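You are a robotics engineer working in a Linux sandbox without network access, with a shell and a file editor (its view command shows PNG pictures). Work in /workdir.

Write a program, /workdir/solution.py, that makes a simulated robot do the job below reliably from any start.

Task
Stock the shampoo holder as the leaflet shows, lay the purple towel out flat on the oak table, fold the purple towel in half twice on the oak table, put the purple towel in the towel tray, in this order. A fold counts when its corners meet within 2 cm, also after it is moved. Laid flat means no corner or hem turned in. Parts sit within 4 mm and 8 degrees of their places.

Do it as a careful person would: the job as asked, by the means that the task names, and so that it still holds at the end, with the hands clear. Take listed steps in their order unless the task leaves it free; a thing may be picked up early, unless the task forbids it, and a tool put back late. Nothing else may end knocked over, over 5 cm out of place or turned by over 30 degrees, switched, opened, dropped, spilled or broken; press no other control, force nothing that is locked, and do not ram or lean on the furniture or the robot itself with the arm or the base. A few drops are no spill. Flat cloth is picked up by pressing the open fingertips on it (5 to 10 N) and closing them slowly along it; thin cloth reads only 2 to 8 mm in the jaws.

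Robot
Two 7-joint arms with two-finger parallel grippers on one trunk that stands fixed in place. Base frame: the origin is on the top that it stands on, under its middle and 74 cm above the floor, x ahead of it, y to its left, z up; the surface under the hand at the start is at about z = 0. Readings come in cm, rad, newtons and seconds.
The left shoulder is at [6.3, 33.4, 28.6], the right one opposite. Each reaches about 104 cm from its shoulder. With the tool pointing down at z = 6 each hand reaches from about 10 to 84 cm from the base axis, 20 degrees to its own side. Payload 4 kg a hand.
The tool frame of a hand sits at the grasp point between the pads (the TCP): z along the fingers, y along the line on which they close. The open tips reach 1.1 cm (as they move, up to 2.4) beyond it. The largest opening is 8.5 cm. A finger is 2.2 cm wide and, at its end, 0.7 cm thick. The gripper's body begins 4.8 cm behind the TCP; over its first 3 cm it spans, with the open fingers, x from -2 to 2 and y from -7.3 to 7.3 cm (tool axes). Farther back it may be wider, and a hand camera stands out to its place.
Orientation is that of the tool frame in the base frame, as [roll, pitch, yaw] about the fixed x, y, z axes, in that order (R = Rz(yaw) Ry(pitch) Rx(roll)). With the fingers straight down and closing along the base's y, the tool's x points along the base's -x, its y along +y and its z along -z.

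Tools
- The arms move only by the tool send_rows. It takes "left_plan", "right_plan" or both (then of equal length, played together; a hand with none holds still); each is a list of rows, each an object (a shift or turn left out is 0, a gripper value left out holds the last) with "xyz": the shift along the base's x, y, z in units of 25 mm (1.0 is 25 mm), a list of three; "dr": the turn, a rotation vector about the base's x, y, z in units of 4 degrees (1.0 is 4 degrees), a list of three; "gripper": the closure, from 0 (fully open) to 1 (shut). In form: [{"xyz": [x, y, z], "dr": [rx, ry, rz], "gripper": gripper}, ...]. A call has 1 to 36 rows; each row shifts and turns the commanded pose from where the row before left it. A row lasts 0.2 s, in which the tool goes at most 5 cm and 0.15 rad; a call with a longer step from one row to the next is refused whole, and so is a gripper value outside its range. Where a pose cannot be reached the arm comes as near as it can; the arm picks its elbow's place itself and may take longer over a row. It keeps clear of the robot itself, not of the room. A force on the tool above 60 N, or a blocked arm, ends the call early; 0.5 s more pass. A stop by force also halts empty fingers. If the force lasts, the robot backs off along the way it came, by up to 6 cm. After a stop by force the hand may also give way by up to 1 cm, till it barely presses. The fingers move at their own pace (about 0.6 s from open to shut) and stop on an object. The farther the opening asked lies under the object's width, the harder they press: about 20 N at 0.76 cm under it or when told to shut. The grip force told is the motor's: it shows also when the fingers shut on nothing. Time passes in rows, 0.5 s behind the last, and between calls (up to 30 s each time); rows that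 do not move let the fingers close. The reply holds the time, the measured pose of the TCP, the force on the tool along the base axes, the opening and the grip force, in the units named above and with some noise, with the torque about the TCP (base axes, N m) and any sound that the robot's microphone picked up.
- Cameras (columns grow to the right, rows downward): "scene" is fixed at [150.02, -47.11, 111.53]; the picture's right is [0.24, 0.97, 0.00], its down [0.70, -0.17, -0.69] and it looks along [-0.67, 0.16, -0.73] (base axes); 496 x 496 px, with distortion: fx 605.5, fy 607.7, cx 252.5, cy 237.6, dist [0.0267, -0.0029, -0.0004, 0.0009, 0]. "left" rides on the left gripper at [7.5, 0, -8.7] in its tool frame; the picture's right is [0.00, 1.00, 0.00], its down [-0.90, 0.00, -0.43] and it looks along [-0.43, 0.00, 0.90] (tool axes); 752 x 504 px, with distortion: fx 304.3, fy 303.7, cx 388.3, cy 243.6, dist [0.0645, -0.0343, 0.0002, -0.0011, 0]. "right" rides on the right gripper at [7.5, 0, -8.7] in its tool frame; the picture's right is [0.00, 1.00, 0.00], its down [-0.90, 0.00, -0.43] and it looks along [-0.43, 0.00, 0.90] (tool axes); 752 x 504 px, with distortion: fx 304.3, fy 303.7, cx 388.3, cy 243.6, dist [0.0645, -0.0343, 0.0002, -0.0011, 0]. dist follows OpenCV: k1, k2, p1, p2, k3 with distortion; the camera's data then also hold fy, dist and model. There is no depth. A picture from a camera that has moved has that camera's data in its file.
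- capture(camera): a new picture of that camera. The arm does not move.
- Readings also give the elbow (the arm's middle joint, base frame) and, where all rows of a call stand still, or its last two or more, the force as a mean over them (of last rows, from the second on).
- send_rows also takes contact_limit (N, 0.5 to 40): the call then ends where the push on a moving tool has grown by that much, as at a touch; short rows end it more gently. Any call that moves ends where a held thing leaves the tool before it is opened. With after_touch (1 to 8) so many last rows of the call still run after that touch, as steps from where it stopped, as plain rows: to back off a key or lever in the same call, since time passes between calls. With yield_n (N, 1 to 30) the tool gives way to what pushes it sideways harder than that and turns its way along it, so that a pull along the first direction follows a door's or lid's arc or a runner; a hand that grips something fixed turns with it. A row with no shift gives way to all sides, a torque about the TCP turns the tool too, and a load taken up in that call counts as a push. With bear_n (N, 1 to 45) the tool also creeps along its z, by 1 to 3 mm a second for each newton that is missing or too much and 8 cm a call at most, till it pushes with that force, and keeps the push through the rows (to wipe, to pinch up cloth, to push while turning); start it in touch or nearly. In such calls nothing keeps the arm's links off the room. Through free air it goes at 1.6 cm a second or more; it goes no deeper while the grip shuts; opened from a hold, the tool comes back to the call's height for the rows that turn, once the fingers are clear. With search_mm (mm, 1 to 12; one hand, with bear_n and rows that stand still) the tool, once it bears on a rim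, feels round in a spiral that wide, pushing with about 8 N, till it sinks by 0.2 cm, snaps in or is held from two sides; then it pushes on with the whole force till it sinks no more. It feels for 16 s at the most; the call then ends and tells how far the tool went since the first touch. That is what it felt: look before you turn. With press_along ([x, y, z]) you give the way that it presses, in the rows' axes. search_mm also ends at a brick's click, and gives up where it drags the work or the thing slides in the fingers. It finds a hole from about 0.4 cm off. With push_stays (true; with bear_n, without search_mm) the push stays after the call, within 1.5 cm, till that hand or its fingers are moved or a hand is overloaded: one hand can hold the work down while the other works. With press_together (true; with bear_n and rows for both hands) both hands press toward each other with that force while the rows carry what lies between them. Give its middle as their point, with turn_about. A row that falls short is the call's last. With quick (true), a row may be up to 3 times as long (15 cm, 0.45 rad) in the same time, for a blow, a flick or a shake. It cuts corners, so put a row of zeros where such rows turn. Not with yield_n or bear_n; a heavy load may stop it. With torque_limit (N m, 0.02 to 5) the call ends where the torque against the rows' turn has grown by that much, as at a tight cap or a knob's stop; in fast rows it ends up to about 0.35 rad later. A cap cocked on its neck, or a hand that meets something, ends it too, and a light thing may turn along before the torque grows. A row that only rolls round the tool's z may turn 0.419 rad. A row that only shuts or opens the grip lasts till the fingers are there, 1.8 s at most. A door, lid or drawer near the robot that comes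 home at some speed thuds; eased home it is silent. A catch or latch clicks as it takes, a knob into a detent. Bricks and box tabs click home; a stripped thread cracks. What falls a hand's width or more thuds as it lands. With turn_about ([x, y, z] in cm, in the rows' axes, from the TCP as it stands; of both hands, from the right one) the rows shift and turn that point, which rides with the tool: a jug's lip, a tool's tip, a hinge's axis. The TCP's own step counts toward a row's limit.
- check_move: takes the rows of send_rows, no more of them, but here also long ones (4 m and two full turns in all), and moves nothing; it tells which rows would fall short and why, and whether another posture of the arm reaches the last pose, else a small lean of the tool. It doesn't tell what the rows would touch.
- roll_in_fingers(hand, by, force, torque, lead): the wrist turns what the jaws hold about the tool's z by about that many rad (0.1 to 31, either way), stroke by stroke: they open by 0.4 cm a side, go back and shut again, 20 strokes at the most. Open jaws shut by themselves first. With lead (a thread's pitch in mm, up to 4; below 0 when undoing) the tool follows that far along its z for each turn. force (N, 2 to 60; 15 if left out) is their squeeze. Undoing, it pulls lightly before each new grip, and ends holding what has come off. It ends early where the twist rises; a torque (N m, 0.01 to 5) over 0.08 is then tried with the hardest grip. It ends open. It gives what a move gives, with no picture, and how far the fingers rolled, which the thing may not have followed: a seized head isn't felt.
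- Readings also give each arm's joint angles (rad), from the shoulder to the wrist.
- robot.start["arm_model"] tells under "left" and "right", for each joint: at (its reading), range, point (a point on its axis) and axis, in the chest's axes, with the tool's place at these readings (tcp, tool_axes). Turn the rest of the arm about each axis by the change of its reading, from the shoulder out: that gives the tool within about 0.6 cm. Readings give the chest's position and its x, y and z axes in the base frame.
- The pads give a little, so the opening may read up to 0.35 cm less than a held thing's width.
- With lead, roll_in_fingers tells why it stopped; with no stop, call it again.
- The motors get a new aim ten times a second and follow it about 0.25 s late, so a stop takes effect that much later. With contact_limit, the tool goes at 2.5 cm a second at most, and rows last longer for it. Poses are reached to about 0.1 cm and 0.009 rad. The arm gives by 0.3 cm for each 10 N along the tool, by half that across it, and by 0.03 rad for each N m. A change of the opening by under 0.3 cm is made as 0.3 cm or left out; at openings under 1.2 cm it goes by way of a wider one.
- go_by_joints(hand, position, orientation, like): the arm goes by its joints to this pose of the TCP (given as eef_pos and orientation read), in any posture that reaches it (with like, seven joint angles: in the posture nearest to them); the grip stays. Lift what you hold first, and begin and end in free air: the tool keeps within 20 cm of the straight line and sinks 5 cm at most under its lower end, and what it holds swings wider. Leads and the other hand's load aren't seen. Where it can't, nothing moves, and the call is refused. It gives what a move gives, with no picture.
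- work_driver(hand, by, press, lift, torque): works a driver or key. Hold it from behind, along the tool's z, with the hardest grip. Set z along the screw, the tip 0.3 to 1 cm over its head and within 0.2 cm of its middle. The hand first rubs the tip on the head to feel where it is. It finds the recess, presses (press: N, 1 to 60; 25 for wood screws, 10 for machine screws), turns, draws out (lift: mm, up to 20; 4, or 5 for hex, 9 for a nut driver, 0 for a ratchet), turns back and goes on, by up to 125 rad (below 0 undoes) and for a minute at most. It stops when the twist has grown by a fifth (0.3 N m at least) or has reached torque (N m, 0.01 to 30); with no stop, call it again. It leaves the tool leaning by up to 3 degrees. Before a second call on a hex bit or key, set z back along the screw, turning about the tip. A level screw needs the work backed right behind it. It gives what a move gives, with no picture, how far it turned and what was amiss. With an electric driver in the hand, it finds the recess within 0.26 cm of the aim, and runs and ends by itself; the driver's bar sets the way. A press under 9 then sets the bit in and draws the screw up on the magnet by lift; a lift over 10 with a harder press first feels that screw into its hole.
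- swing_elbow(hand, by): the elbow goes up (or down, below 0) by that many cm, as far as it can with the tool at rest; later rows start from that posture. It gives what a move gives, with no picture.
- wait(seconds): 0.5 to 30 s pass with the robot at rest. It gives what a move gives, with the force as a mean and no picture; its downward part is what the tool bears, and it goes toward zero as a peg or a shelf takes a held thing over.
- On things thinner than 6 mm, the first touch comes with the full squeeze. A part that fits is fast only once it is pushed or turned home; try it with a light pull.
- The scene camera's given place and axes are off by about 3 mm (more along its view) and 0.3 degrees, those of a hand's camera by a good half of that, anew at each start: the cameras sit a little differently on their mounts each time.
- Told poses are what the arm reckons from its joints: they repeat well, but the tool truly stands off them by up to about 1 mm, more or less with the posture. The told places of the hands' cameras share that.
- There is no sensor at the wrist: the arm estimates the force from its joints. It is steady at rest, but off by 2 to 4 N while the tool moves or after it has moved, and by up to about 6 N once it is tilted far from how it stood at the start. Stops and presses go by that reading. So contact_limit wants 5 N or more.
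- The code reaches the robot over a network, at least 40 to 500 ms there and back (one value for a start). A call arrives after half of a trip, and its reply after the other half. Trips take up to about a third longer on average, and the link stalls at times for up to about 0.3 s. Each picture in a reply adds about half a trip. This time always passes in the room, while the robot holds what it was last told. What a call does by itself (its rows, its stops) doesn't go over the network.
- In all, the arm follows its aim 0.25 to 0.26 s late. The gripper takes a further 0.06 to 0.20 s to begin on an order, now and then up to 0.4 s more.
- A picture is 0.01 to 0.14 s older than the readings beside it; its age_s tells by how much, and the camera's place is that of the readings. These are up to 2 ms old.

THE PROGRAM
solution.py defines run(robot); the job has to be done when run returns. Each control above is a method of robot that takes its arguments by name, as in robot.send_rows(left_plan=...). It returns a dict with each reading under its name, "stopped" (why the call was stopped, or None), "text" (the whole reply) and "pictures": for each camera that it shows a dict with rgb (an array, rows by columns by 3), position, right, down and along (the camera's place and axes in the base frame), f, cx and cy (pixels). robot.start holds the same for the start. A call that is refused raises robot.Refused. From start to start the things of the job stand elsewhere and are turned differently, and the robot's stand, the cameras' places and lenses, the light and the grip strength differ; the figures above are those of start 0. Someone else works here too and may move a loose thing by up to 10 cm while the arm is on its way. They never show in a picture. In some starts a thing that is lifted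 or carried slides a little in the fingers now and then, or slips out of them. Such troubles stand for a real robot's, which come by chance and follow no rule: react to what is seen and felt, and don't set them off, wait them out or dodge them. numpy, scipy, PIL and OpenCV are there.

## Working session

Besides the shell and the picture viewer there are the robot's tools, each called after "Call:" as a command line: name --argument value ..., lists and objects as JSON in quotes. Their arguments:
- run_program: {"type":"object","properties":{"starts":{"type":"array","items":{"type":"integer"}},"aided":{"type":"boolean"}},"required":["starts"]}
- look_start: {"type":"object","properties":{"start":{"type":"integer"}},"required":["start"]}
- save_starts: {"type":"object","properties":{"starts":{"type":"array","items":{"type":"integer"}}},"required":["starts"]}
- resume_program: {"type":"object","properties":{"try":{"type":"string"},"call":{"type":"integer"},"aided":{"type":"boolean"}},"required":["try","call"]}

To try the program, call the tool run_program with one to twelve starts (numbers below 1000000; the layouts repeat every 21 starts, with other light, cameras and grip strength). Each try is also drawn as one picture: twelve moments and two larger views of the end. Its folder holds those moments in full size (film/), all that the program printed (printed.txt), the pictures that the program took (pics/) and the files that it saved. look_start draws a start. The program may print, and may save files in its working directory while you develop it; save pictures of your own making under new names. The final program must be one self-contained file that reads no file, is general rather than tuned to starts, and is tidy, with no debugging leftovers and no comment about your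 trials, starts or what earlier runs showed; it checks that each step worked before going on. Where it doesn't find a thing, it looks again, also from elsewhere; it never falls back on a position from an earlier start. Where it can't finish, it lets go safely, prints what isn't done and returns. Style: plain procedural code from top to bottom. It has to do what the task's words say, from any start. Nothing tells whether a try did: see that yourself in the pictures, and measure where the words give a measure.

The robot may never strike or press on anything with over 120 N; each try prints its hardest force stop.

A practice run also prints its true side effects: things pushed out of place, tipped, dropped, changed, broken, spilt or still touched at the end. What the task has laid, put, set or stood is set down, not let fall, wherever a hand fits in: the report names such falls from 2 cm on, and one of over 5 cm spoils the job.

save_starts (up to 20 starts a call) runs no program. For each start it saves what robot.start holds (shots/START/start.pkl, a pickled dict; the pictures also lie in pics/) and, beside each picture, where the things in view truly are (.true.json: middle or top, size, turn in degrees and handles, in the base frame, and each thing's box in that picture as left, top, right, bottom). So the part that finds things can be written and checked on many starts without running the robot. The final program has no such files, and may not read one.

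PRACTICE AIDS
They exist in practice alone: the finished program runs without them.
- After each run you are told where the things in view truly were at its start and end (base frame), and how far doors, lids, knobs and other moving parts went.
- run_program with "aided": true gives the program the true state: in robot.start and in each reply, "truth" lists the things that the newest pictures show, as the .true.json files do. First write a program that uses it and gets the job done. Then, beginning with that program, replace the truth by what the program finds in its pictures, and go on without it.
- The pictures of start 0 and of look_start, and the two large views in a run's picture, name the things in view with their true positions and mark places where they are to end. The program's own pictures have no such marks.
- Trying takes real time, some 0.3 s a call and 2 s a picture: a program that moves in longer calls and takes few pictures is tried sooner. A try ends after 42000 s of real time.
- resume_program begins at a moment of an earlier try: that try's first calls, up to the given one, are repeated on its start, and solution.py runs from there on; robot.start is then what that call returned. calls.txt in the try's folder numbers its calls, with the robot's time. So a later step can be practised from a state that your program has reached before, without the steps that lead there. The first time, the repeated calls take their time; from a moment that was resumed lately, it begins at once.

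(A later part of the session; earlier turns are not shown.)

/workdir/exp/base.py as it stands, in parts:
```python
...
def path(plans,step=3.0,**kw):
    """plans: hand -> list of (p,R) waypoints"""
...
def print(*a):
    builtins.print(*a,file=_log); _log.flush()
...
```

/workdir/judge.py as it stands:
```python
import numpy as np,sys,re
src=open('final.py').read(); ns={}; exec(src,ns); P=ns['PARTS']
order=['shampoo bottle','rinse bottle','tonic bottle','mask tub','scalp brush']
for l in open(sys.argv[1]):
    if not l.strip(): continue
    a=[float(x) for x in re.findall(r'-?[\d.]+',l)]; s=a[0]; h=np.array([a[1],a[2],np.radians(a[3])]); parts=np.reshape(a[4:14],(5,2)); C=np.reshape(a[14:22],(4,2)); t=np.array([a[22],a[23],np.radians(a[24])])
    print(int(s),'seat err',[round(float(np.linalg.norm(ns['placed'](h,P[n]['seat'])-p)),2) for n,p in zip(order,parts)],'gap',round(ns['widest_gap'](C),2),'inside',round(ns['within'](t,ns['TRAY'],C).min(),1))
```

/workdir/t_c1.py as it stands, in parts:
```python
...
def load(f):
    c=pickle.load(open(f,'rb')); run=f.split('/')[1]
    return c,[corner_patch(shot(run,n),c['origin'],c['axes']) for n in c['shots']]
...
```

Call:
run_program --starts '[276,277,278,279,280,281,282,283,284,285,286,287]'

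```text
start 276: the program ran to its end; ended at 803 s after 313 calls; force stops 0; side effects: none; picture: runs/072_start276/film.png
truly, at the start (base frame, cm): shampoo holder middle [46.1, -39.5, 1.5], turned -41.0 degrees; small shampoo bottle middle [38.5, -26.0, 5.8], turned -22.0 degrees; small rinse bottle middle [59.9, -26.4, 5.8], turned -144.0 degrees; scalp tonic bottle middle [61.8, -13.5, 5.8], turned 25.0 degrees; small mask tub middle [66.1, -19.6, 2.1], turned 158.0 degrees; scalp brush middle [80.1, -25.4, 2.4], turned -63.0 degrees; purple towel middle [42.6, -11.5, 2.1], its own corners [[45.6, -9.1, 0.3], [53.1, -13.6, 3.4], [51.7, -15.4, 4.5], [27.6, -20.3, 0.7]], 29% lying open; oak table top [28.8, -22.1, 0.0], turned 135.0 degrees; towel tray top [15.9, 16.6, 0.5], turned 135.0 degrees; shampoo holder leaflet middle [37.4, -62.4, 13.3], turned 127.0 degrees; towel tray middle [15.9, 16.6, 1.1], turned 135.0 degrees
truly, at the end (base frame, cm): shampoo holder middle [46.1, -39.5, 1.5], turned -41.0 degrees; small shampoo bottle middle [43.9, -32.8, 6.6], turned -36.0 degrees; small rinse bottle middle [48.4, -36.8, 6.6], turned -54.0 degrees; scalp tonic bottle middle [53.0, -40.6, 6.6], turned 70.0 degrees; small mask tub middle [41.3, -39.0, 2.9], turned 143.0 degrees; scalp brush middle [47.2, -44.1, 3.2], turned -18.0 degrees; purple towel middle [15.5, 18.2, 1.6], its own corners [[27.1, 22.3, 0.8], [27.0, 22.8, 1.3], [27.0, 22.6, 1.8], [26.6, 22.4, 2.4]], 26% lying open; oak table top [28.8, -22.1, 0.0], turned 135.0 degrees; towel tray top [15.9, 16.6, 0.5], turned 135.0 degrees; shampoo holder leaflet middle [37.4, -62.4, 13.3], turned 127.0 degrees

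start 277: the program ran to its end; ended at 1756 s after 630 calls; force stops 0; side effects: none; picture: runs/072_start277/film.png
truly, at the start (base frame, cm): shampoo holder middle [53.7, -43.2, 1.5], turned 114.0 degrees; small shampoo bottle middle [71.2, -51.0, 5.8], turned 157.0 degrees; small rinse bottle middle [64.2, -29.4, 5.8], turned 90.0 degrees; scalp tonic bottle middle [49.0, -19.5, 5.8], turned 161.0 degrees; small mask tub middle [74.4, -29.4, 2.1], turned 27.0 degrees; scalp brush middle [87.2, -35.2, 2.4], turned -8.0 degrees; purple towel middle [31.1, -8.4, 2.2], its own corners [[32.5, -5.5, 0.3], [42.4, -7.3, 1.8], [40.6, -9.4, 3.8], [17.7, -20.4, 0.8]], 28% lying open; oak table top [28.8, -22.1, 0.0], turned 135.0 degrees; towel tray top [15.9, 16.6, 0.5], turned 135.0 degrees; shampoo holder leaflet middle [34.3, -55.6, 13.3], turned 136.0 degrees
truly, at the end (base frame, cm): shampoo holder middle [53.7, -43.2, 1.5], turned 114.0 degrees; small shampoo bottle middle [53.0, -50.1, 6.6], turned -128.0 degrees; small rinse bottle middle [50.5, -44.6, 6.6], turned 150.0 degrees; scalp tonic bottle middle [48.0, -39.2, 6.6], turned -155.0 degrees; small mask tub middle [58.2, -45.4, 2.9], turned 177.0 degrees; scalp brush middle [54.7, -38.4, 3.2], turned -158.0 degrees; purple towel middle [15.9, 17.4, 1.6], its own corners [[27.0, 20.1, 2.7], [27.6, 21.2, 1.9], [27.7, 20.9, 1.4], [27.7, 20.9, 0.8]], 26% lying open; oak table top [28.8, -22.1, 0.0], turned 135.0 degrees; towel tray top [15.9, 16.6, 0.5], turned 135.0 degrees; shampoo holder leaflet middle [34.3, -55.6, 13.3], turned 136.0 degrees

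start 278: the program ran to its end; ended at 674 s after 313 calls; force stops 0; side effects: none; picture: runs/072_start278/film.png
truly, at the start (base frame, cm): shampoo holder middle [52.4, -45.7, 1.5], turned -53.0 degrees; small shampoo bottle middle [55.8, -24.8, 5.8], turned 27.0 degrees; small rinse bottle middle [48.6, -19.8, 5.8], turned -9.0 degrees; scalp tonic bottle middle [67.2, -37.3, 5.8], turned -55.0 degrees; small mask tub middle [72.4, -47.6, 2.1], turned -179.0 degrees; scalp brush middle [59.9, -17.5, 2.4], turned -56.0 degrees; purple towel middle [38.2, -17.8, 2.2], its own corners [[39.0, -14.9, 0.3], [48.2, -14.0, 1.9], [47.4, -15.5, 5.0], [30.4, -33.5, 0.8]], 30% lying open; oak table top [28.8, -22.1, 0.0], turned 135.0 degrees; towel tray top [15.9, 16.6, 0.5], turned 135.0 degrees; shampoo holder leaflet middle [26.0, -55.1, 13.3], turned 136.0 degrees; towel tray middle [15.9, 16.6, 1.1], turned 135.0 degrees
truly, at the end (base frame, cm): shampoo holder middle [52.4, -45.7, 1.5], turned -53.0 degrees; small shampoo bottle middle [51.7, -38.8, 6.6], turned -48.0 degrees; small rinse bottle middle [55.2, -43.5, 6.6], turned 51.0 degrees; scalp tonic bottle middle [58.9, -48.2, 6.6], turned 36.0 degrees; small mask tub middle [47.8, -44.2, 2.9], turned -73.0 degrees; scalp brush middle [52.4, -50.5, 3.2], turned -165.0 degrees; purple towel middle [16.2, 17.5, 1.6], its own corners [[28.1, 20.2, 1.3], [28.0, 20.0, 0.7], [28.1, 19.4, 2.4], [28.2, 20.3, 1.9]], 26% lying open; oak table top [28.8, -22.1, 0.0], turned 135.0 degrees; towel tray top [15.9, 16.6, 0.5], turned 135.0 degrees; shampoo holder leaflet middle [26.0, -55.1, 13.3], turned 136.0 degrees

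start 279: the program ran to its end; ended at 1848 s after 734 calls; force stops 0; side effects: none; picture: runs/072_start279/film.png
truly, at the start (base frame, cm): shampoo holder middle [56.6, -16.7, 1.5], turned -129.0 degrees; small shampoo bottle middle [83.9, -24.4, 5.8], turned 129.0 degrees; small rinse bottle middle [46.7, -34.1, 5.8], turned -75.0 degrees; scalp tonic bottle middle [76.5, -29.5, 5.8], turned -37.0 degrees; small mask tub middle [62.8, -33.1, 2.1], turned -77.0 degrees; scalp brush middle [74.3, -39.1, 2.4], turned -149.0 degrees; purple towel middle [66.2, 6.5, 2.1], its own corners [[69.6, 7.5, 0.3], [74.8, 0.0, 3.2], [72.4, -1.0, 4.5], [49.1, 8.1, 0.7]], 29% lying open; oak table top [49.8, 4.0, 0.0], turned 90.0 degrees; towel tray top [68.0, 40.5, 0.5], turned 90.0 degrees; shampoo holder leaflet middle [31.5, -19.6, 13.3], turned 90.0 degrees; towel tray middle [68.0, 40.5, 1.1], turned 90.0 degrees
truly, at the end (base frame, cm): shampoo holder middle [56.6, -16.7, 1.5], turned -129.0 degrees; small shampoo bottle middle [63.1, -14.3, 6.6], turned 38.0 degrees; small rinse bottle middle [59.4, -19.0, 6.6], turned -90.0 degrees; scalp tonic bottle middle [55.7, -23.6, 6.6], turned -23.0 degrees; small mask tub middle [56.7, -11.7, 2.9], turned 178.0 degrees; scalp brush middle [51.8, -17.8, 3.2], turned 137.0 degrees; purple towel middle [67.9, 41.8, 1.6], its own corners [[77.8, 35.8, 2.5], [78.7, 35.8, 1.7], [79.1, 36.3, 1.3], [78.0, 36.2, 0.7]], 26% lying open; oak table top [49.8, 4.0, 0.0], turned 90.0 degrees; towel tray top [68.0, 40.5, 0.5], turned 90.0 degrees

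start 280: the program ran to its end; ended at 3562 s after 1396 calls; force stops 0; side effects: none; picture: runs/072_start280/film.png
truly, at the start (base frame, cm): shampoo holder middle [48.9, -38.9, 1.5], turned -13.0 degrees; small shampoo bottle middle [64.0, -28.7, 5.8], turned 175.0 degrees; small rinse bottle middle [55.0, -10.1, 5.8], turned -41.0 degrees; scalp tonic bottle middle [75.5, -28.4, 5.8], turned -164.0 degrees; small mask tub middle [60.0, -22.0, 2.1], turned -137.0 degrees; scalp brush middle [82.2, -33.8, 2.4], turned 76.0 degrees; purple towel middle [40.6, -12.0, 2.1], its own corners [[41.3, -8.4, 0.3], [50.4, -8.0, 2.7], [50.2, -10.1, 4.5], [31.6, -27.0, 0.7]], 29% lying open; oak table top [28.8, -22.1, 0.0], turned 135.0 degrees; towel tray top [15.9, 16.6, 0.5], turned 135.0 degrees; shampoo holder leaflet middle [34.7, -56.9, 13.3], turned 136.0 degrees; towel tray middle [15.9, 16.6, 1.1], turned 135.0 degrees
truly, at the end (base frame, cm): shampoo holder middle [48.9, -38.9, 1.5], turned -13.0 degrees; small shampoo bottle middle [43.8, -34.0, 6.6], turned 115.0 degrees; small rinse bottle middle [49.8, -35.4, 6.6], turned 64.0 degrees; scalp tonic bottle middle [55.5, -36.8, 6.6], turned -28.0 degrees; small mask tub middle [44.4, -40.8, 2.9], turned -92.0 degrees; scalp brush middle [52.0, -42.6, 3.2], turned 106.0 degrees; purple towel middle [15.3, 17.8, 1.7], its own corners [[26.7, 21.5, 2.6], [27.2, 21.3, 2.0], [26.9, 22.0, 1.3], [26.3, 21.5, 0.7]], 26% lying open; oak table top [28.8, -22.1, 0.0], turned 135.0 degrees; towel tray top [15.9, 16.6, 0.5], turned 135.0 degrees; shampoo holder leaflet middle [34.7, -56.9, 13.3], turned 136.0 degrees

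start 281: the program ran to its end; ended at 900 s after 359 calls; force stops 0; side effects: none; picture: runs/072_start281/film.png
truly, at the start (base frame, cm): shampoo holder middle [49.6, -29.7, 1.5], turned -79.0 degrees; small shampoo bottle middle [80.9, -43.6, 5.8], turned 7.0 degrees; small rinse bottle middle [75.0, -50.2, 5.8], turned -126.0 degrees; scalp tonic bottle middle [66.7, -37.0, 5.8], turned 169.0 degrees; small mask tub middle [74.8, -21.6, 2.1], turned -6.0 degrees; scalp brush middle [65.1, -24.4, 2.4], turned 51.0 degrees; purple towel middle [61.4, 1.9, 2.1], its own corners [[64.5, 2.7, 0.3], [70.1, -4.0, 2.2], [68.1, -4.8, 5.0], [44.0, -0.8, 0.8]], 31% lying open; oak table top [49.8, 4.0, 0.0], turned 90.0 degrees; towel tray top [68.0, 40.5, 0.5], turned 90.0 degrees; towel tray middle [68.0, 40.5, 1.1], turned 90.0 degrees
truly, at the end (base frame, cm): shampoo holder middle [49.6, -29.7, 1.5], turned -79.0 degrees; small shampoo bottle middle [51.9, -23.1, 6.6], turned -137.0 degrees; small rinse bottle middle [53.1, -28.9, 6.6], turned -36.0 degrees; scalp tonic bottle middle [54.2, -34.8, 6.6], turned -120.0 degrees; small mask tub middle [46.0, -26.2, 2.9], turned 69.0 degrees; scalp brush middle [47.5, -33.9, 3.2], turned 6.0 degrees; purple towel middle [68.1, 40.9, 1.7], its own corners [[78.8, 35.0, 1.9], [78.1, 35.3, 2.5], [78.7, 35.2, 0.7], [79.0, 35.7, 1.3]], 26% lying open; oak table top [49.8, 4.0, 0.0], turned 90.0 degrees; towel tray top [68.0, 40.5, 0.5], turned 90.0 degrees; shampoo holder leaflet middle [26.8, -28.4, 13.3], turned 90.0 degrees

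start 282: the program ran to its end; ended at 2130 s after 809 calls; force stops 0; side effects: none; picture: runs/072_start282/film.png
truly, at the start (base frame, cm): shampoo holder middle [55.1, -7.7, 1.5], turned -173.0 degrees; small shampoo bottle middle [80.9, -20.1, 5.8], turned 145.0 degrees; small rinse bottle middle [68.6, -23.3, 5.8], turned 115.0 degrees; scalp tonic bottle middle [64.9, -34.2, 5.8], turned 108.0 degrees; small mask tub middle [68.9, -1.9, 2.1], turned -178.0 degrees; scalp brush middle [77.1, -29.9, 2.4], turned 63.0 degrees; purple towel middle [61.9, 10.1, 2.0], its own corners [[65.4, 10.2, 0.3], [67.9, 2.0, 2.8], [66.5, 2.3, 4.6], [45.0, 14.5, 0.8]], 31% lying open; oak table top [49.8, 14.0, 0.0], turned 90.0 degrees; towel tray top [68.0, 50.5, 0.5], turned 90.0 degrees; towel tray middle [68.0, 50.5, 1.1], turned 90.0 degrees
truly, at the end (base frame, cm): shampoo holder middle [55.1, -7.7, 1.5], turned -173.0 degrees; small shampoo bottle middle [61.4, -10.7, 6.6], turned 85.0 degrees; small rinse bottle middle [55.4, -11.4, 6.6], turned -110.0 degrees; scalp tonic bottle middle [49.6, -12.1, 6.6], turned -102.0 degrees; small mask tub middle [58.6, -4.5, 2.9], turned 77.0 degrees; scalp brush middle [50.9, -5.4, 3.2], turned -42.0 degrees; purple towel middle [68.1, 52.1, 1.7], its own corners [[59.1, 59.9, 1.3], [58.8, 59.5, 0.7], [60.1, 60.2, 2.5], [59.7, 59.9, 2.0]], 26% lying open; oak table top [49.8, 14.0, 0.0], turned 90.0 degrees; towel tray top [68.0, 50.5, 0.5], turned 90.0 degrees

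start 283: the program ran to its end; ended at 1164 s after 455 calls; force stops 0; side effects: none; picture: runs/072_start283/film.png
truly, at the start (base frame, cm): shampoo holder middle [50.8, -27.5, 1.5], turned 178.0 degrees; small shampoo bottle middle [71.0, -54.4, 5.8], turned 102.0 degrees; small rinse bottle middle [71.0, -37.8, 5.8], turned -63.0 degrees; scalp tonic bottle middle [85.0, -29.6, 5.8], turned -78.0 degrees; small mask tub middle [63.1, -14.8, 2.1], turned -160.0 degrees; scalp brush middle [70.9, -27.8, 2.4], turned -139.0 degrees; purple towel middle [64.5, 3.7, 2.1], its own corners [[68.3, 3.8, 0.3], [71.1, -4.7, 3.2], [68.5, -5.1, 4.4], [47.8, 8.6, 0.7]], 29% lying open; oak table top [49.7, -1.0, 0.0], turned 90.0 degrees; towel tray top [68.0, 35.5, 0.5], turned 90.0 degrees
truly, at the end (base frame, cm): shampoo holder middle [50.8, -27.5, 1.5], turned 178.0 degrees; small shampoo bottle middle [56.6, -31.3, 6.6], turned 117.0 degrees; small rinse bottle middle [50.7, -31.1, 6.6], turned -47.0 degrees; scalp tonic bottle middle [44.7, -30.9, 6.6], turned -123.0 degrees; small mask tub middle [54.8, -24.7, 2.9], turned 50.0 degrees; scalp brush middle [47.0, -24.5, 3.2], turned 101.0 degrees; purple towel middle [67.9, 35.3, 1.7], its own corners [[79.4, 31.3, 2.3], [78.7, 31.1, 2.9], [79.0, 30.5, 0.7], [79.7, 31.5, 1.3]], 26% lying open; oak table top [49.7, -1.0, 0.0], turned 90.0 degrees; towel tray top [68.0, 35.5, 0.5], turned 90.0 degrees

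start 284: the program ran to its end; ended at 1498 s after 634 calls; force stops 0; side effects: none; picture: runs/072_start284/film.png
truly, at the start (base frame, cm): shampoo holder middle [59.5, -30.3, 1.5], turned -149.0 degrees; small shampoo bottle middle [66.3, -5.4, 5.8], turned -154.0 degrees; small rinse bottle middle [53.6, -2.2, 5.8], turned 33.0 degrees; scalp tonic bottle middle [77.1, -24.8, 5.8], turned -65.0 degrees; small mask tub middle [76.9, -13.8, 2.1], turned -24.0 degrees; scalp brush middle [78.8, -37.5, 2.4], turned 57.0 degrees; purple towel middle [60.2, 8.9, 2.1], its own corners [[63.6, 9.1, 0.3], [66.8, 1.3, 3.3], [64.2, 0.2, 4.4], [43.1, 13.9, 0.8]], 30% lying open; oak table top [49.8, 9.0, 0.0], turned 90.0 degrees; towel tray top [68.0, 45.5, 0.5], turned 90.0 degrees; shampoo holder leaflet middle [26.8, -11.4, 13.3], turned 93.0 degrees
truly, at the end (base frame, cm): shampoo holder middle [59.5, -30.3, 1.5], turned -149.0 degrees; small shampoo bottle middle [66.5, -30.1, 6.6], turned 176.0 degrees; small rinse bottle middle [61.3, -33.3, 6.6], turned 59.0 degrees; scalp tonic bottle middle [56.3, -36.4, 6.6], turned -5.0 degrees; small mask tub middle [61.4, -25.6, 2.9], turned -159.0 degrees; scalp brush middle [54.8, -29.8, 3.2], turned -63.0 degrees; purple towel middle [67.7, 46.8, 1.7], its own corners [[57.0, 41.1, 0.7], [56.5, 42.1, 1.5], [56.6, 42.3, 2.0], [57.4, 41.2, 2.5]], 26% lying open; oak table top [49.8, 9.0, 0.0], turned 90.0 degrees; towel tray top [68.0, 45.5, 0.5], turned 90.0 degrees

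start 285: the program ran to its end; ended at 1332 s after 524 calls; force stops 0; side effects: none; picture: runs/072_start285/film.png
truly, at the start (base frame, cm): shampoo holder middle [49.7, -35.6, 1.5], turned -96.0 degrees; small shampoo bottle middle [50.4, -16.1, 5.8], turned -6.0 degrees; small rinse bottle middle [67.3, -37.8, 5.8], turned -93.0 degrees; scalp tonic bottle middle [86.1, -24.5, 5.8], turned 149.0 degrees; small mask tub middle [67.5, -27.4, 2.1], turned 160.0 degrees; scalp brush middle [62.9, -52.2, 2.4], turned -82.0 degrees; purple towel middle [61.7, -3.5, 2.1], its own corners [[64.2, -1.7, 0.3], [71.9, -8.1, 1.2], [70.1, -8.3, 4.8], [45.5, -8.7, 0.7]], 29% lying open; oak table top [49.7, -1.0, 0.0], turned 90.0 degrees; towel tray top [68.0, 35.5, 0.5], turned 90.0 degrees; shampoo holder leaflet middle [28.3, -25.3, 13.3], turned 96.0 degrees
truly, at the end (base frame, cm): shampoo holder middle [49.0, -35.6, 1.5], turned -100.0 degrees; small shampoo bottle middle [53.5, -30.3, 6.6], turned -25.0 degrees; small rinse bottle middle [52.6, -36.2, 6.6], turned -51.0 degrees; scalp tonic bottle middle [51.5, -42.1, 6.6], turned -162.0 degrees; small mask tub middle [46.8, -31.1, 2.9], turned 69.0 degrees; scalp brush middle [45.5, -38.9, 3.2], turned 68.0 degrees; purple towel middle [68.0, 36.3, 1.6], its own corners [[78.3, 30.7, 2.5], [78.5, 30.1, 1.9], [78.6, 29.9, 1.3], [78.2, 30.2, 0.7]], 26% lying open; oak table top [49.7, -1.0, 0.0], turned 90.0 degrees; towel tray top [68.0, 35.5, 0.5], turned 90.0 degrees; shampoo holder leaflet middle [28.3, -25.3, 13.3], turned 96.0 degrees

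start 286: the program ran to its end; ended at 1080 s after 444 calls; force stops 0; side effects: none; picture: runs/072_start286/film.png
truly, at the start (base frame, cm): shampoo holder middle [51.8, -18.1, 1.5], turned -31.0 degrees; small shampoo bottle middle [74.7, -21.3, 5.8], turned 55.0 degrees; small rinse bottle middle [65.0, -33.8, 5.8], turned 133.0 degrees; scalp tonic bottle middle [58.0, -1.1, 5.8], turned -32.0 degrees; small mask tub middle [67.5, -46.6, 2.1], turned -95.0 degrees; scalp brush middle [70.4, -10.6, 2.4], turned 153.0 degrees; purple towel middle [61.2, 14.9, 2.1], its own corners [[64.0, 16.2, 0.3], [70.8, 10.0, 1.8], [69.2, 9.5, 4.8], [44.6, 10.6, 0.7]], 30% lying open; oak table top [49.8, 9.0, 0.0], turned 90.0 degrees; towel tray top [68.0, 45.5, 0.5], turned 90.0 degrees; shampoo holder leaflet middle [26.7, -9.9, 13.3], turned 97.0 degrees; towel tray middle [68.0, 45.5, 1.1], turned 90.0 degrees
truly, at the end (base frame, cm): shampoo holder middle [51.8, -18.1, 1.5], turned -31.0 degrees; small shampoo bottle middle [48.5, -11.9, 6.6], turned 77.0 degrees; small rinse bottle middle [53.6, -15.0, 6.6], turned -108.0 degrees; scalp tonic bottle middle [58.7, -18.2, 6.6], turned 118.0 degrees; small mask tub middle [46.7, -18.5, 2.9], turned -46.0 degrees; scalp brush middle [53.7, -22.5, 3.2], turned -132.0 degrees; purple towel middle [67.1, 47.6, 1.7], its own corners [[77.0, 42.2, 1.3], [77.8, 41.3, 0.7], [77.1, 41.5, 2.3], [77.3, 40.6, 1.3]], 26% lying open; oak table top [49.8, 9.0, 0.0], turned 90.0 degrees; towel tray top [68.0, 45.5, 0.5], turned 90.0 degrees

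start 287: the program ran to its end; ended at 1854 s after 980 calls; force stops 0; side effects: basin brush on the floor; picture: runs/072_start287/film.png
truly, at the start (base frame, cm): shampoo holder middle [49.3, -36.4, 1.5], turned -130.0 degrees; small shampoo bottle middle [46.3, -20.5, 5.8], turned -17.0 degrees; small rinse bottle middle [56.7, -19.2, 5.8], turned 105.0 degrees; scalp tonic bottle middle [69.3, -34.8, 5.8], turned 162.0 degrees; small mask tub middle [63.7, -25.8, 2.1], turned -153.0 degrees; scalp brush middle [76.0, -29.7, 2.4], turned 150.0 degrees; purple towel middle [30.8, -12.0, 2.2], its own corners [[32.0, -9.1, 0.3], [40.9, -9.1, 2.9], [40.0, -10.5, 4.4], [20.3, -26.2, 0.8]], 30% lying open; oak table top [28.8, -22.1, 0.0], turned 135.0 degrees; towel tray top [15.9, 16.6, 0.5], turned 135.0 degrees; shampoo holder leaflet middle [34.2, -57.1, 13.3], turned 124.0 degrees; towel tray middle [15.9, 16.6, 1.1], turned 135.0 degrees
truly, at the end (base frame, cm): shampoo holder middle [49.3, -36.4, 1.5], turned -130.0 degrees; small shampoo bottle middle [55.9, -34.2, 6.6], turned -47.0 degrees; small rinse bottle middle [52.0, -38.8, 6.6], turned -88.0 degrees; scalp tonic bottle middle [48.2, -43.2, 6.6], turned 178.0 degrees; small mask tub middle [49.6, -31.6, 2.9], turned 42.0 degrees; scalp brush middle [108.7, 33.0, -71.6], turned -175.0 degrees; purple towel middle [30.8, -12.0, 2.2], its own corners [[32.0, -9.1, 0.3], [40.9, -9.1, 2.9], [40.0, -10.5, 4.4], [20.3, -26.2, 0.8]], 30% lying open; oak table top [28.8, -22.1, 0.0], turned 135.0 degrees; towel tray top [15.9, 16.6, 0.5], turned 135.0 degrees; shampoo holder leaflet middle [34.2, -57.1, 13.3], turned 124.0 degrees
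Stopped, since a part would not go into its seat. Not done: stocking the shampoo holder; laying out the purple towel, folding it twice and putting it in the tray; checking that the holder is still stocked
```

```bash
cd /workdir && cp solution.py /tmp/solution_072.py && cat > /tmp/e072.txt <<'E'
276 46.1 -39.5 -41 43.9 -32.8 48.4 -36.8 53.0 -40.6 41.3 -39.0 47.2 -44.1 27.1 22.3 27.0 22.8 27.0 22.6 26.6 22.4 15.9 16.6 135
277 53.7 -43.2 114 53.0 -50.1 50.5 -44.6 48.0 -39.2 58.2 -45.4 54.7 -38.4 27.0 20.1 27.6 21.2 27.7 20.9 27.7 20.9 15.9 16.6 135
278 52.4 -45.7 -53 51.7 -38.8 55.2 -43.5 58.9 -48.2 47.8 -44.2 52.4 -50.5 28.1 20.2 28.0 20.0 28.1 19.4 28.2 20.3 15.9 16.6 135
279 56.6 -16.7 -129 63.1 -14.3 59.4 -19.0 55.7 -23.6 56.7 -11.7 51.8 -17.8 77.8 35.8 78.7 35.8 79.1 36.3 78.0 36.2 68 40.5 90
280 48.9 -38.9 -13 43.8 -34.0 49.8 -35.4 55.5 -36.8 44.4 -40.8 52.0 -42.6 26.7 21.5 27.2 21.3 26.9 22.0 26.3 21.5 15.9 16.6 135
281 49.6 -29.7 -79 51.9 -23.1 53.1 -28.9 54.2 -34.8 46.0 -26.2 47.5 -33.9 78.8 35.0 78.1 35.3 78.7 35.2 79.0 35.7 68 40.5 90
282 55.1 -7.7 -173 61.4 -10.7 55.4 -11.4 49.6 -12.1 58.6 -4.5 50.9 -5.4 59.1 59.9 58.8 59.5 60.1 60.2 59.7 59.9 68 50.5 90
283 50.8 -27.5 178 56.6 -31.3 50.7 -31.1 44.7 -30.9 54.8 -24.7 47.0 -24.5 79.4 31.3 78.7 31.1 79.0 30.5 79.7 31.5 68 35.5 90
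284 59.5 -30.3 -149 66.5 -30.1 61.3 -33.3 56.3 -36.4 61.4 -25.6 54.8 -29.8 57.0 41.1 56.5 42.1 56.6 42.3 57.4 41.2 68 45.5 90
285 49.0 -35.6 -100 53.5 -30.3 52.6 -36.2 51.5 -42.1 46.8 -31.1 45.5 -38.9 78.3 30.7 78.5 30.1 78.6 29.9 78.2 30.2 68 35.5 90
286 51.8 -18.1 -31 48.5 -11.9 53.6 -15.0 58.7 -18.2 46.7 -18.5 53.7 -22.5 77.0 42.2 77.8 41.3 77.1 41.5 77.3 40.6 68 45.5 90
E
python3 judge.py /tmp/e072.txt; sed -n 100,260p runs/072_start287/calls.txt | awk '{printf "%s:%s:%s  ", $1,$2,substr($4,1,4)}'
cat > seqpics.py <<'E'
import glob,cv2,numpy as np,os,sys,json
d,a,b=sys.argv[1],int(sys.argv[2]),int(sys.argv[3])
fs=sorted(glob.glob(d+'/pics/*.png'),key=lambda f:int(os.path.basename(f).split('_')[0]))[3:]
caps=[l.split()[:2] for l in open(d+'/calls.txt') if 'capture' in l]
sel=[(c,f) for c,f in zip(caps,fs) if a<=int(c[0])<=b]
ims=[]
for c,f in sel[:30]:
    im=cv2.resize(cv2.imread(f),(300,201),interpolation=cv2.INTER_AREA); cv2.putText(im,c[0]+' '+str([round(x) for x in json.load(open(f[:-3]+'json'))['position']]),(4,16),0,0.5,(0,0,255),2); ims.append(im)
while len(ims)%5: ims.append(ims[0]*0)
cv2.imwrite('v/m.png',np.vstack([np.hstack(ims[i:i+5]) for i in range(0,len(ims),5)]))
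E
python3 seqpics.py runs/072_start287 110 260
```

```text
276 seat err [0.14, 0.05, 0.12, 0.12, 0.14] gap 0.57 inside 2.3
277 seat err [0.17, 0.09, 0.05, 0.34, 0.08] gap 1.25 inside 3.0
278 seat err [0.02, 0.07, 0.11, 0.13, 0.07] gap 0.91 inside 3.2
279 seat err [0.05, 0.05, 0.06, 0.2, 0.16] gap 1.39 inside 3.4
280 seat err [0.16, 0.1, 0.06, 0.06, 0.05] gap 0.92 inside 2.9
281 seat err [0.14, 0.12, 0.05, 0.22, 0.18] gap 0.98 inside 3.5
282 seat err [0.17, 0.2, 0.14, 0.14, 0.09] gap 1.48 inside 0.3
283 seat err [0.02, 0.03, 0.07, 0.06, 0.01] gap 1.22 inside 2.8
284 seat err [0.23, 0.08, 0.04, 0.23, 0.13] gap 1.36 inside 3.0
285 seat err [0.11, 0.08, 0.05, 0.16, 0.04] gap 0.85 inside 3.9
286 seat err [0.11, 0.05, 0.12, 0.28, 0.09] gap 1.63 inside 4.7
100:176.8:send  101:177.0:capt  102:179.1:send  103:179.3:capt  104:183.2:send  105:186.5:send  106:186.7:capt  107:190.6:send  108:192.4:send  109:192.6:capt  110:194.1:send  111:198.0:send  112:199.1:send  113:199.3:capt  114:200.4:send  115:204.2:send  116:205.3:send  117:206.8:send  118:208.9:send  119:209.1:capt  120:211.0:send  121:211.2:capt  122:213.4:send  123:213.6:capt  124:216.7:send  125:218.0:send  126:218.2:capt  127:219.6:send  128:223.3:send  129:226.8:send  130:228.5:swin  131:229.6:send  132:229.8:capt  133:230.9:send  134:234.7:send  135:236.0:send  136:237.3:send  137:240.1:send  138:240.3:capt  139:243.3:send  140:243.4:capt  141:246.6:send  142:246.8:capt  143:249.8:send  144:251.2:send  145:251.3:capt  146:252.8:send  147:254.8:send  148:256.1:send  149:257.4:send  150:261.4:send  151:265.3:send  152:265.5:capt  153:269.5:send  154:269.7:capt  155:272.9:send  156:273.1:capt  157:275.8:send  158:276.0:capt  159:278.8:send  160:279.0:capt  161:282.5:send  162:282.7:capt  163:285.7:send  164:287.9:send  165:288.1:capt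  166:290.8:send  167:290.9:capt  168:293.4:send  169:293.6:capt  170:295.5:send  171:297.2:swin  172:297.4:capt  173:300.9:send  174:301.1:capt  175:304.1:send  176:304.3:capt  177:309.4:send  178:312.9:send  179:315.0:send  180:316.9:swin  181:319.6:send  182:320.6:swin  183:322.5:send  184:324.5:swin  185:324.7:capt  186:326.6:send  187:328.2:swin  188:328.3:capt  189:336.3:send  190:349.5:go_b  191:351.9:send  192:352.1:capt  193:354.7:send  194:354.9:capt  195:357.5:send  196:357.7:capt  197:361.1:send  198:361.3:capt  199:363.6:send  200:365.2:send  201:365.4:capt  202:368.7:send  203:368.9:capt  204:372.3:send  205:372.5:capt  206:375.1:send  207:375.3:capt  208:378.8:send  209:378.9:capt  210:381.2:send  211:381.4:capt  212:387.0:send  213:390.8:send  214:395.1:send  215:397.9:swin  216:398.1:capt  217:402.4:send  218:405.2:swin  219:409.1:send  220:412.6:send  221:414.3:send  222:418.2:send  223:419.9:swin  224:420.1:capt  225:423.4:send  226:423.6:capt  227:426.0:send  228:426.2:capt  229:428.8:send  230:429.0:capt  231:431.6:send  232:431.8:capt  233:435.2:send  234:435.4:capt  235:438.6:send  236:440.1:send  237:440.2:capt  238:443.5:send  239:443.7:capt  240:446.2:send  241:446.4:capt  242:449.0:send  243:449.2:capt  244:451.9:send  245:452.1:capt  246:455.3:send  247:455.5:capt  248:461.2:send  249:462.3:swin  250:466.5:send  251:470.2:send  252:472.2:swin  253:474.2:send  254:476.2:swin  255:476.4:capt  256:480.0:send  257:491.2:go_b  258:495.4:send  259:495.6:capt  260:500.0:send  
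```

View /workdir/v/m.png

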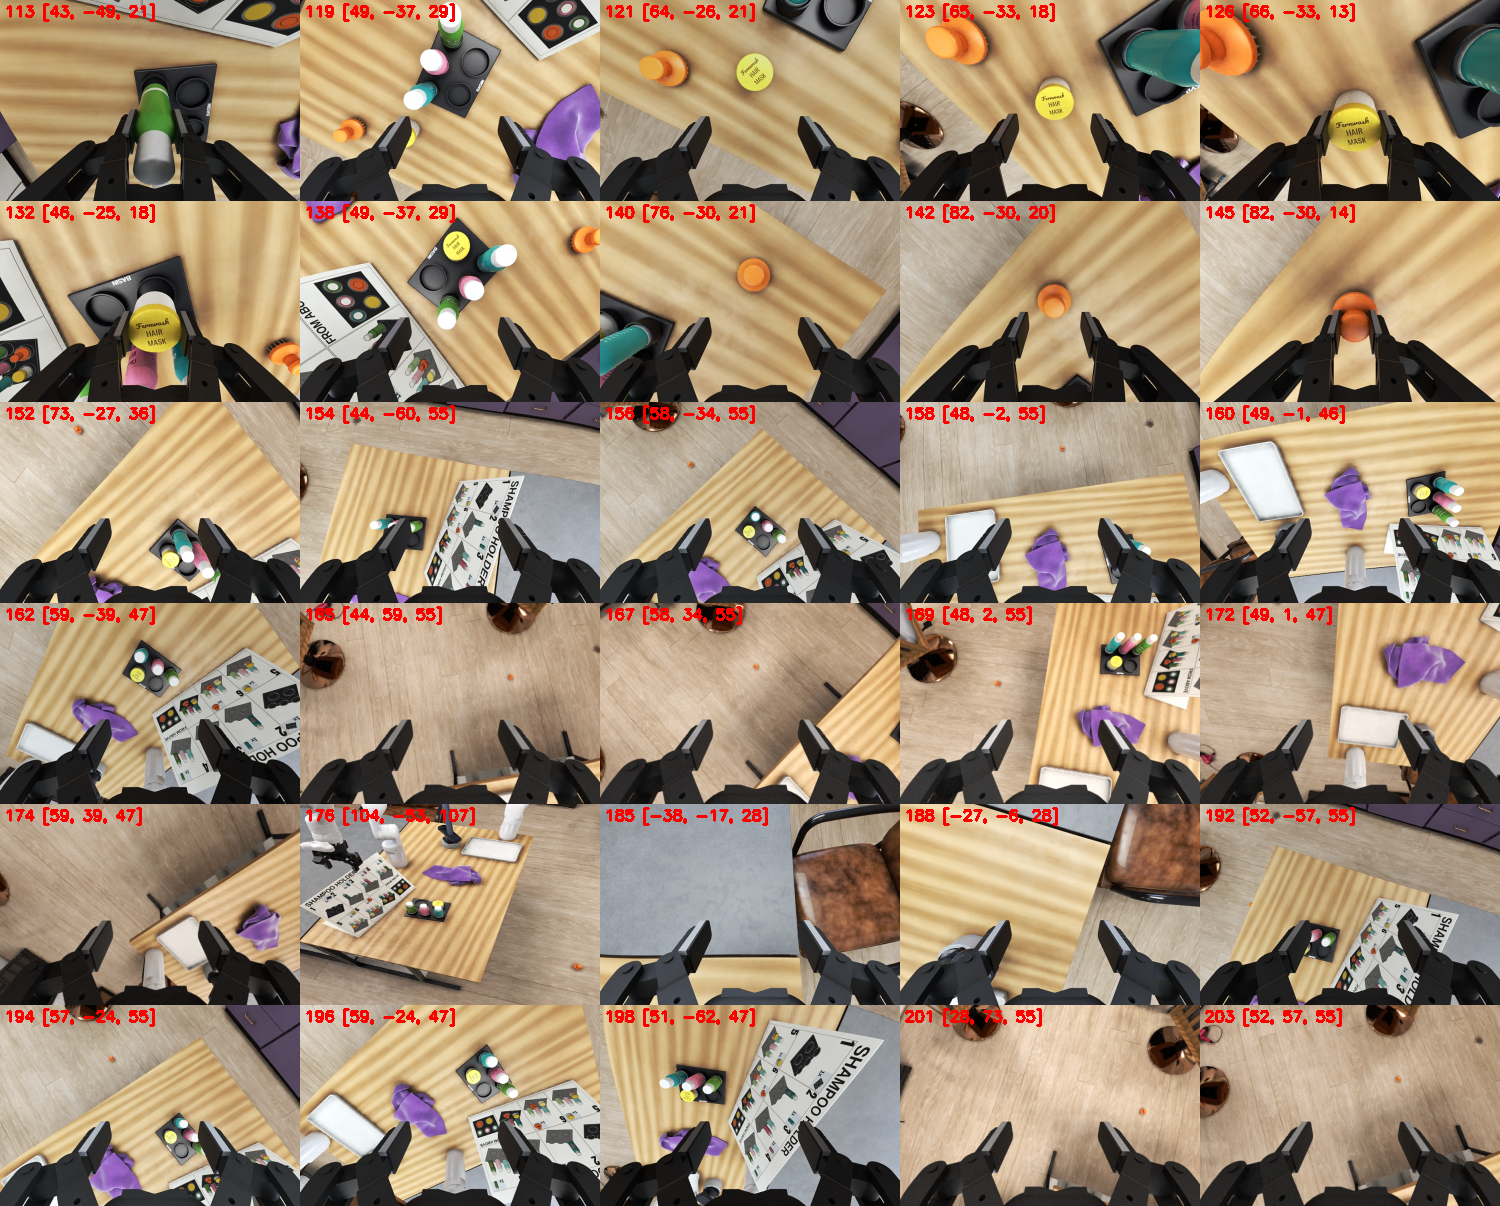

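```bash
cd /workdir && python3 - <<'E'
import glob,os,json
for d in sorted(glob.glob('runs/072_*')):
    fs=sorted(glob.glob(d+'/pics/*.json'),key=lambda f:int(os.path.basename(f).split('_')[0]))[3:]
    caps=[int(l.split()[0]) for l in open(d+'/calls.txt') if 'capture' in l]
    z=[json.load(open(f))['position'][2] for f in fs]
    s=[caps[i] for i in range(len(z)-2) if abs(z[i]-36)<.4 and abs(z[i+1]-28)<.5]
    print(d,'part searches at calls',s[:10], '| printed:',open(d+'/printed.txt').read()[:40])
E
cmp solution.py runs/072_start276/solution.py && cmp solution.py final.py && echo same; grep -nE "^\s*(import|from) " solution.py; grep -niE "start [0-9]|trial run|debug|todo|# dev" solution.py
```

```text
runs/072_start276 part searches at calls [] | printed: 
runs/072_start277 part searches at calls [] | printed: 
runs/072_start278 part searches at calls [124] | printed: 
runs/072_start279 part searches at calls [] | printed: 
runs/072_start280 part searches at calls [] | printed: 
runs/072_start281 part searches at calls [56, 83] | printed: 
runs/072_start282 part searches at calls [] | printed: 
runs/072_start283 part searches at calls [] | printed: 
runs/072_start284 part searches at calls [] | printed: 
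runs/072_start285 part searches at calls [] | printed: 
runs/072_start286 part searches at calls [55] | printed: 
runs/072_start287 part searches at calls [72] | printed: Stopped, since a part would not go into 
same
6:import itertools
7:from contextlib import suppress
9:import cv2
10:import numpy as np
11:from scipy import ndimage, optimize
12:from scipy.spatial.transform import Rotation
```

View /workdir/runs/072_start282/film.png

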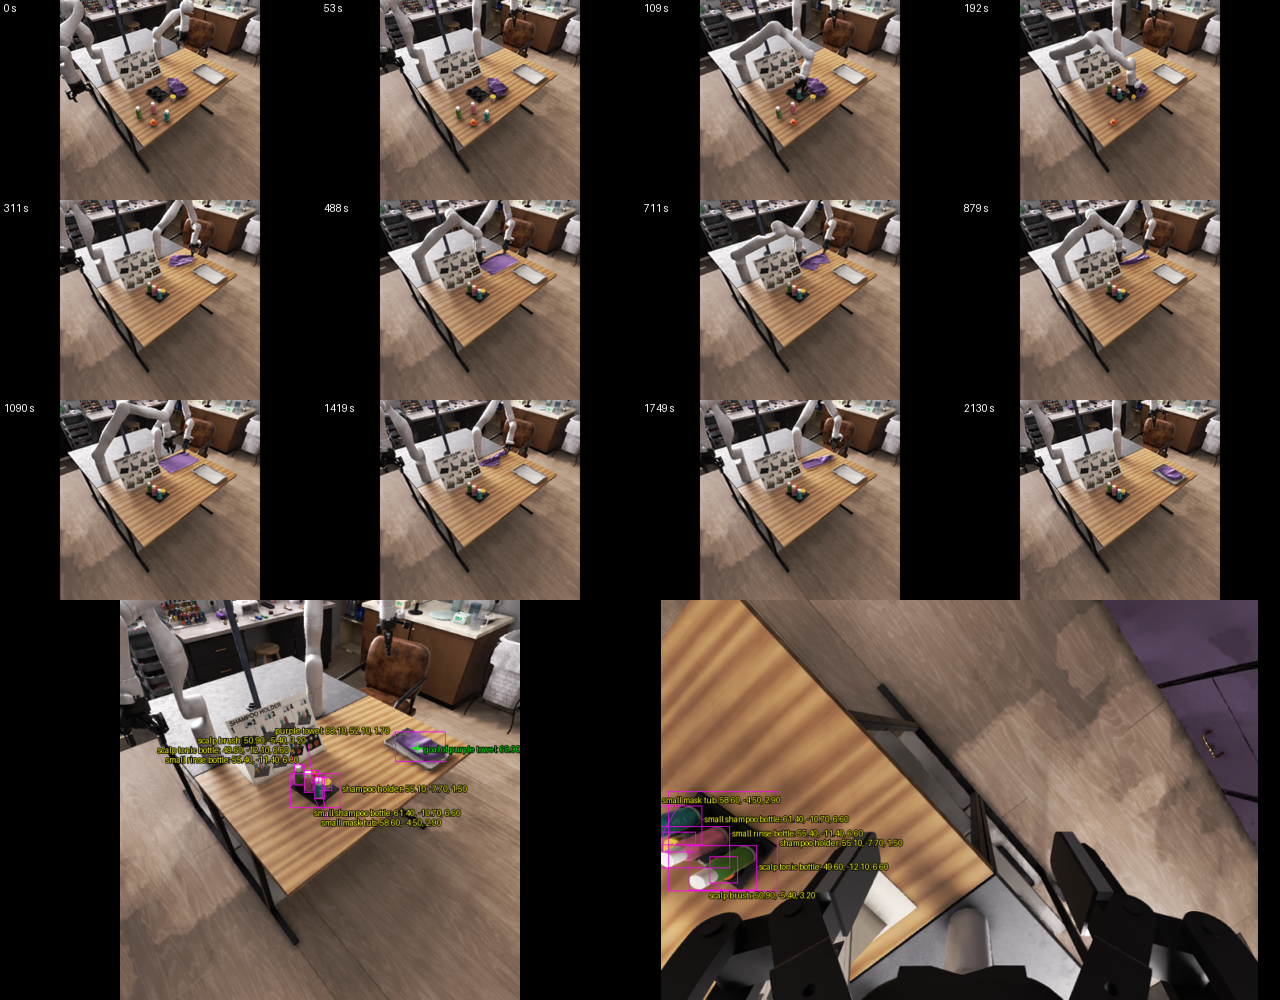

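```bash
cd /workdir && python3 - <<'E'
import glob,cv2,numpy as np,os
rows=[]
for s,c0 in ((278,124),(281,56),(281,83),(286,55),(287,72)):
    d=f'runs/072_start{s}'
    fs=sorted(glob.glob(d+'/pics/*.png'),key=lambda f:int(os.path.basename(f).split('_')[0]))[3:]
    caps=[int(l.split()[0]) for l in open(d+'/calls.txt') if 'capture' in l]
    i=caps.index(c0); ims=[]
    for k in range(i-3,i+2):
        im=cv2.resize(cv2.imread(fs[k]),(300,201),interpolation=cv2.INTER_AREA); cv2.putText(im,f'{s}:{caps[k]}',(4,16),0,0.5,(0,0,255),2); ims.append(im)
    rows.append(np.hstack(ims))
cv2.imwrite('v/m.png',np.vstack(rows))
E
```

```text
(no output)
```

View /workdir/v/m.png

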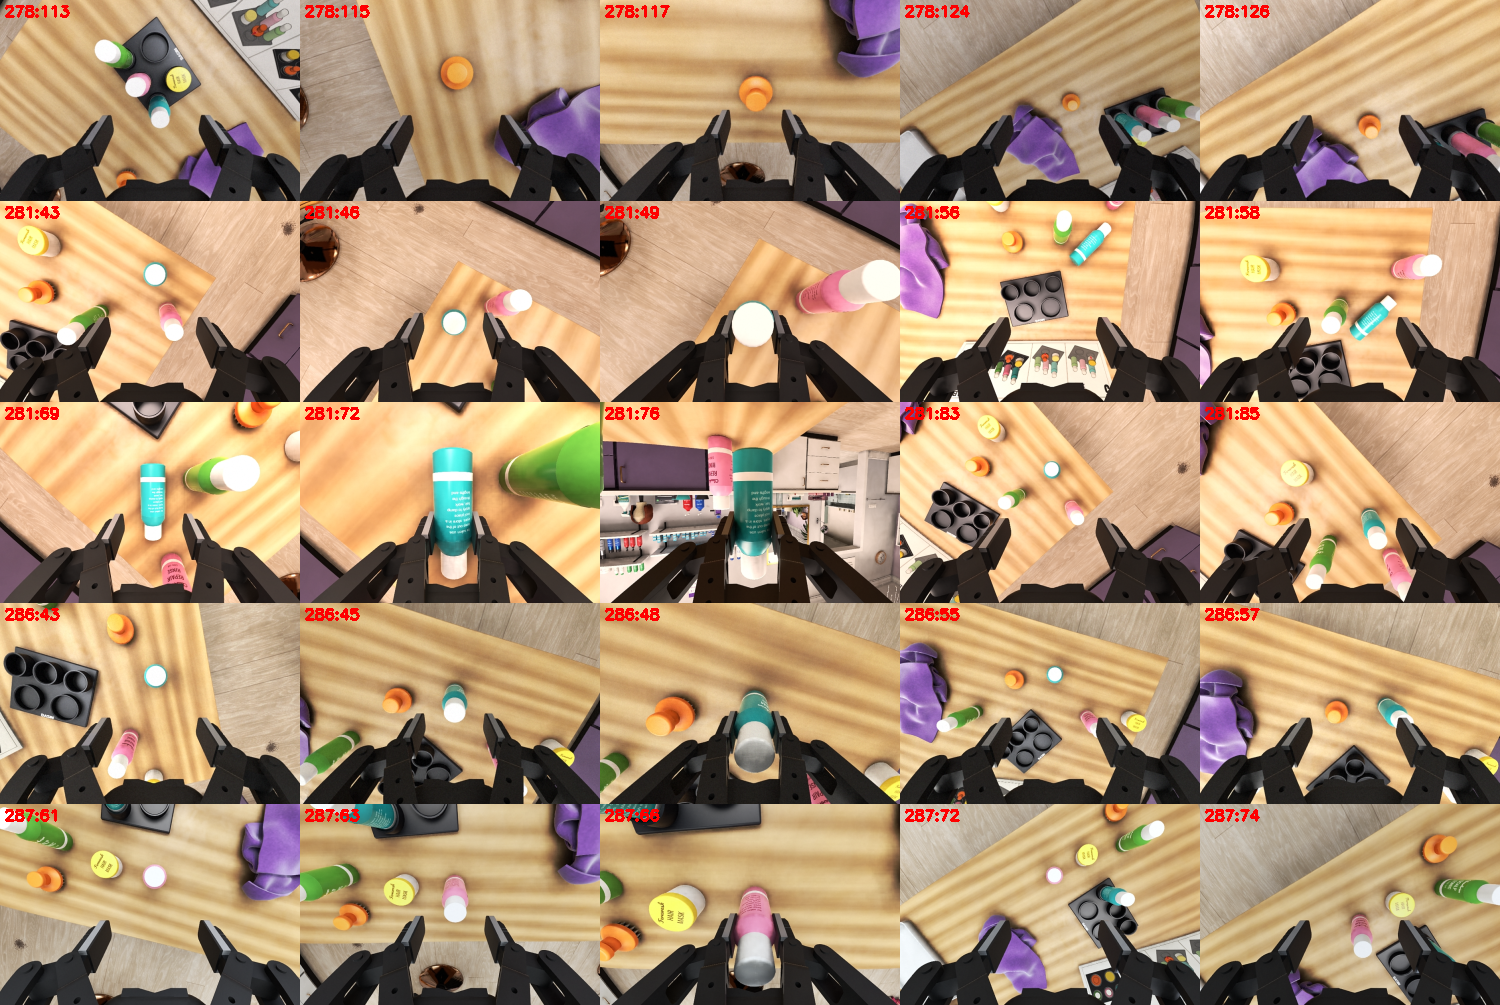

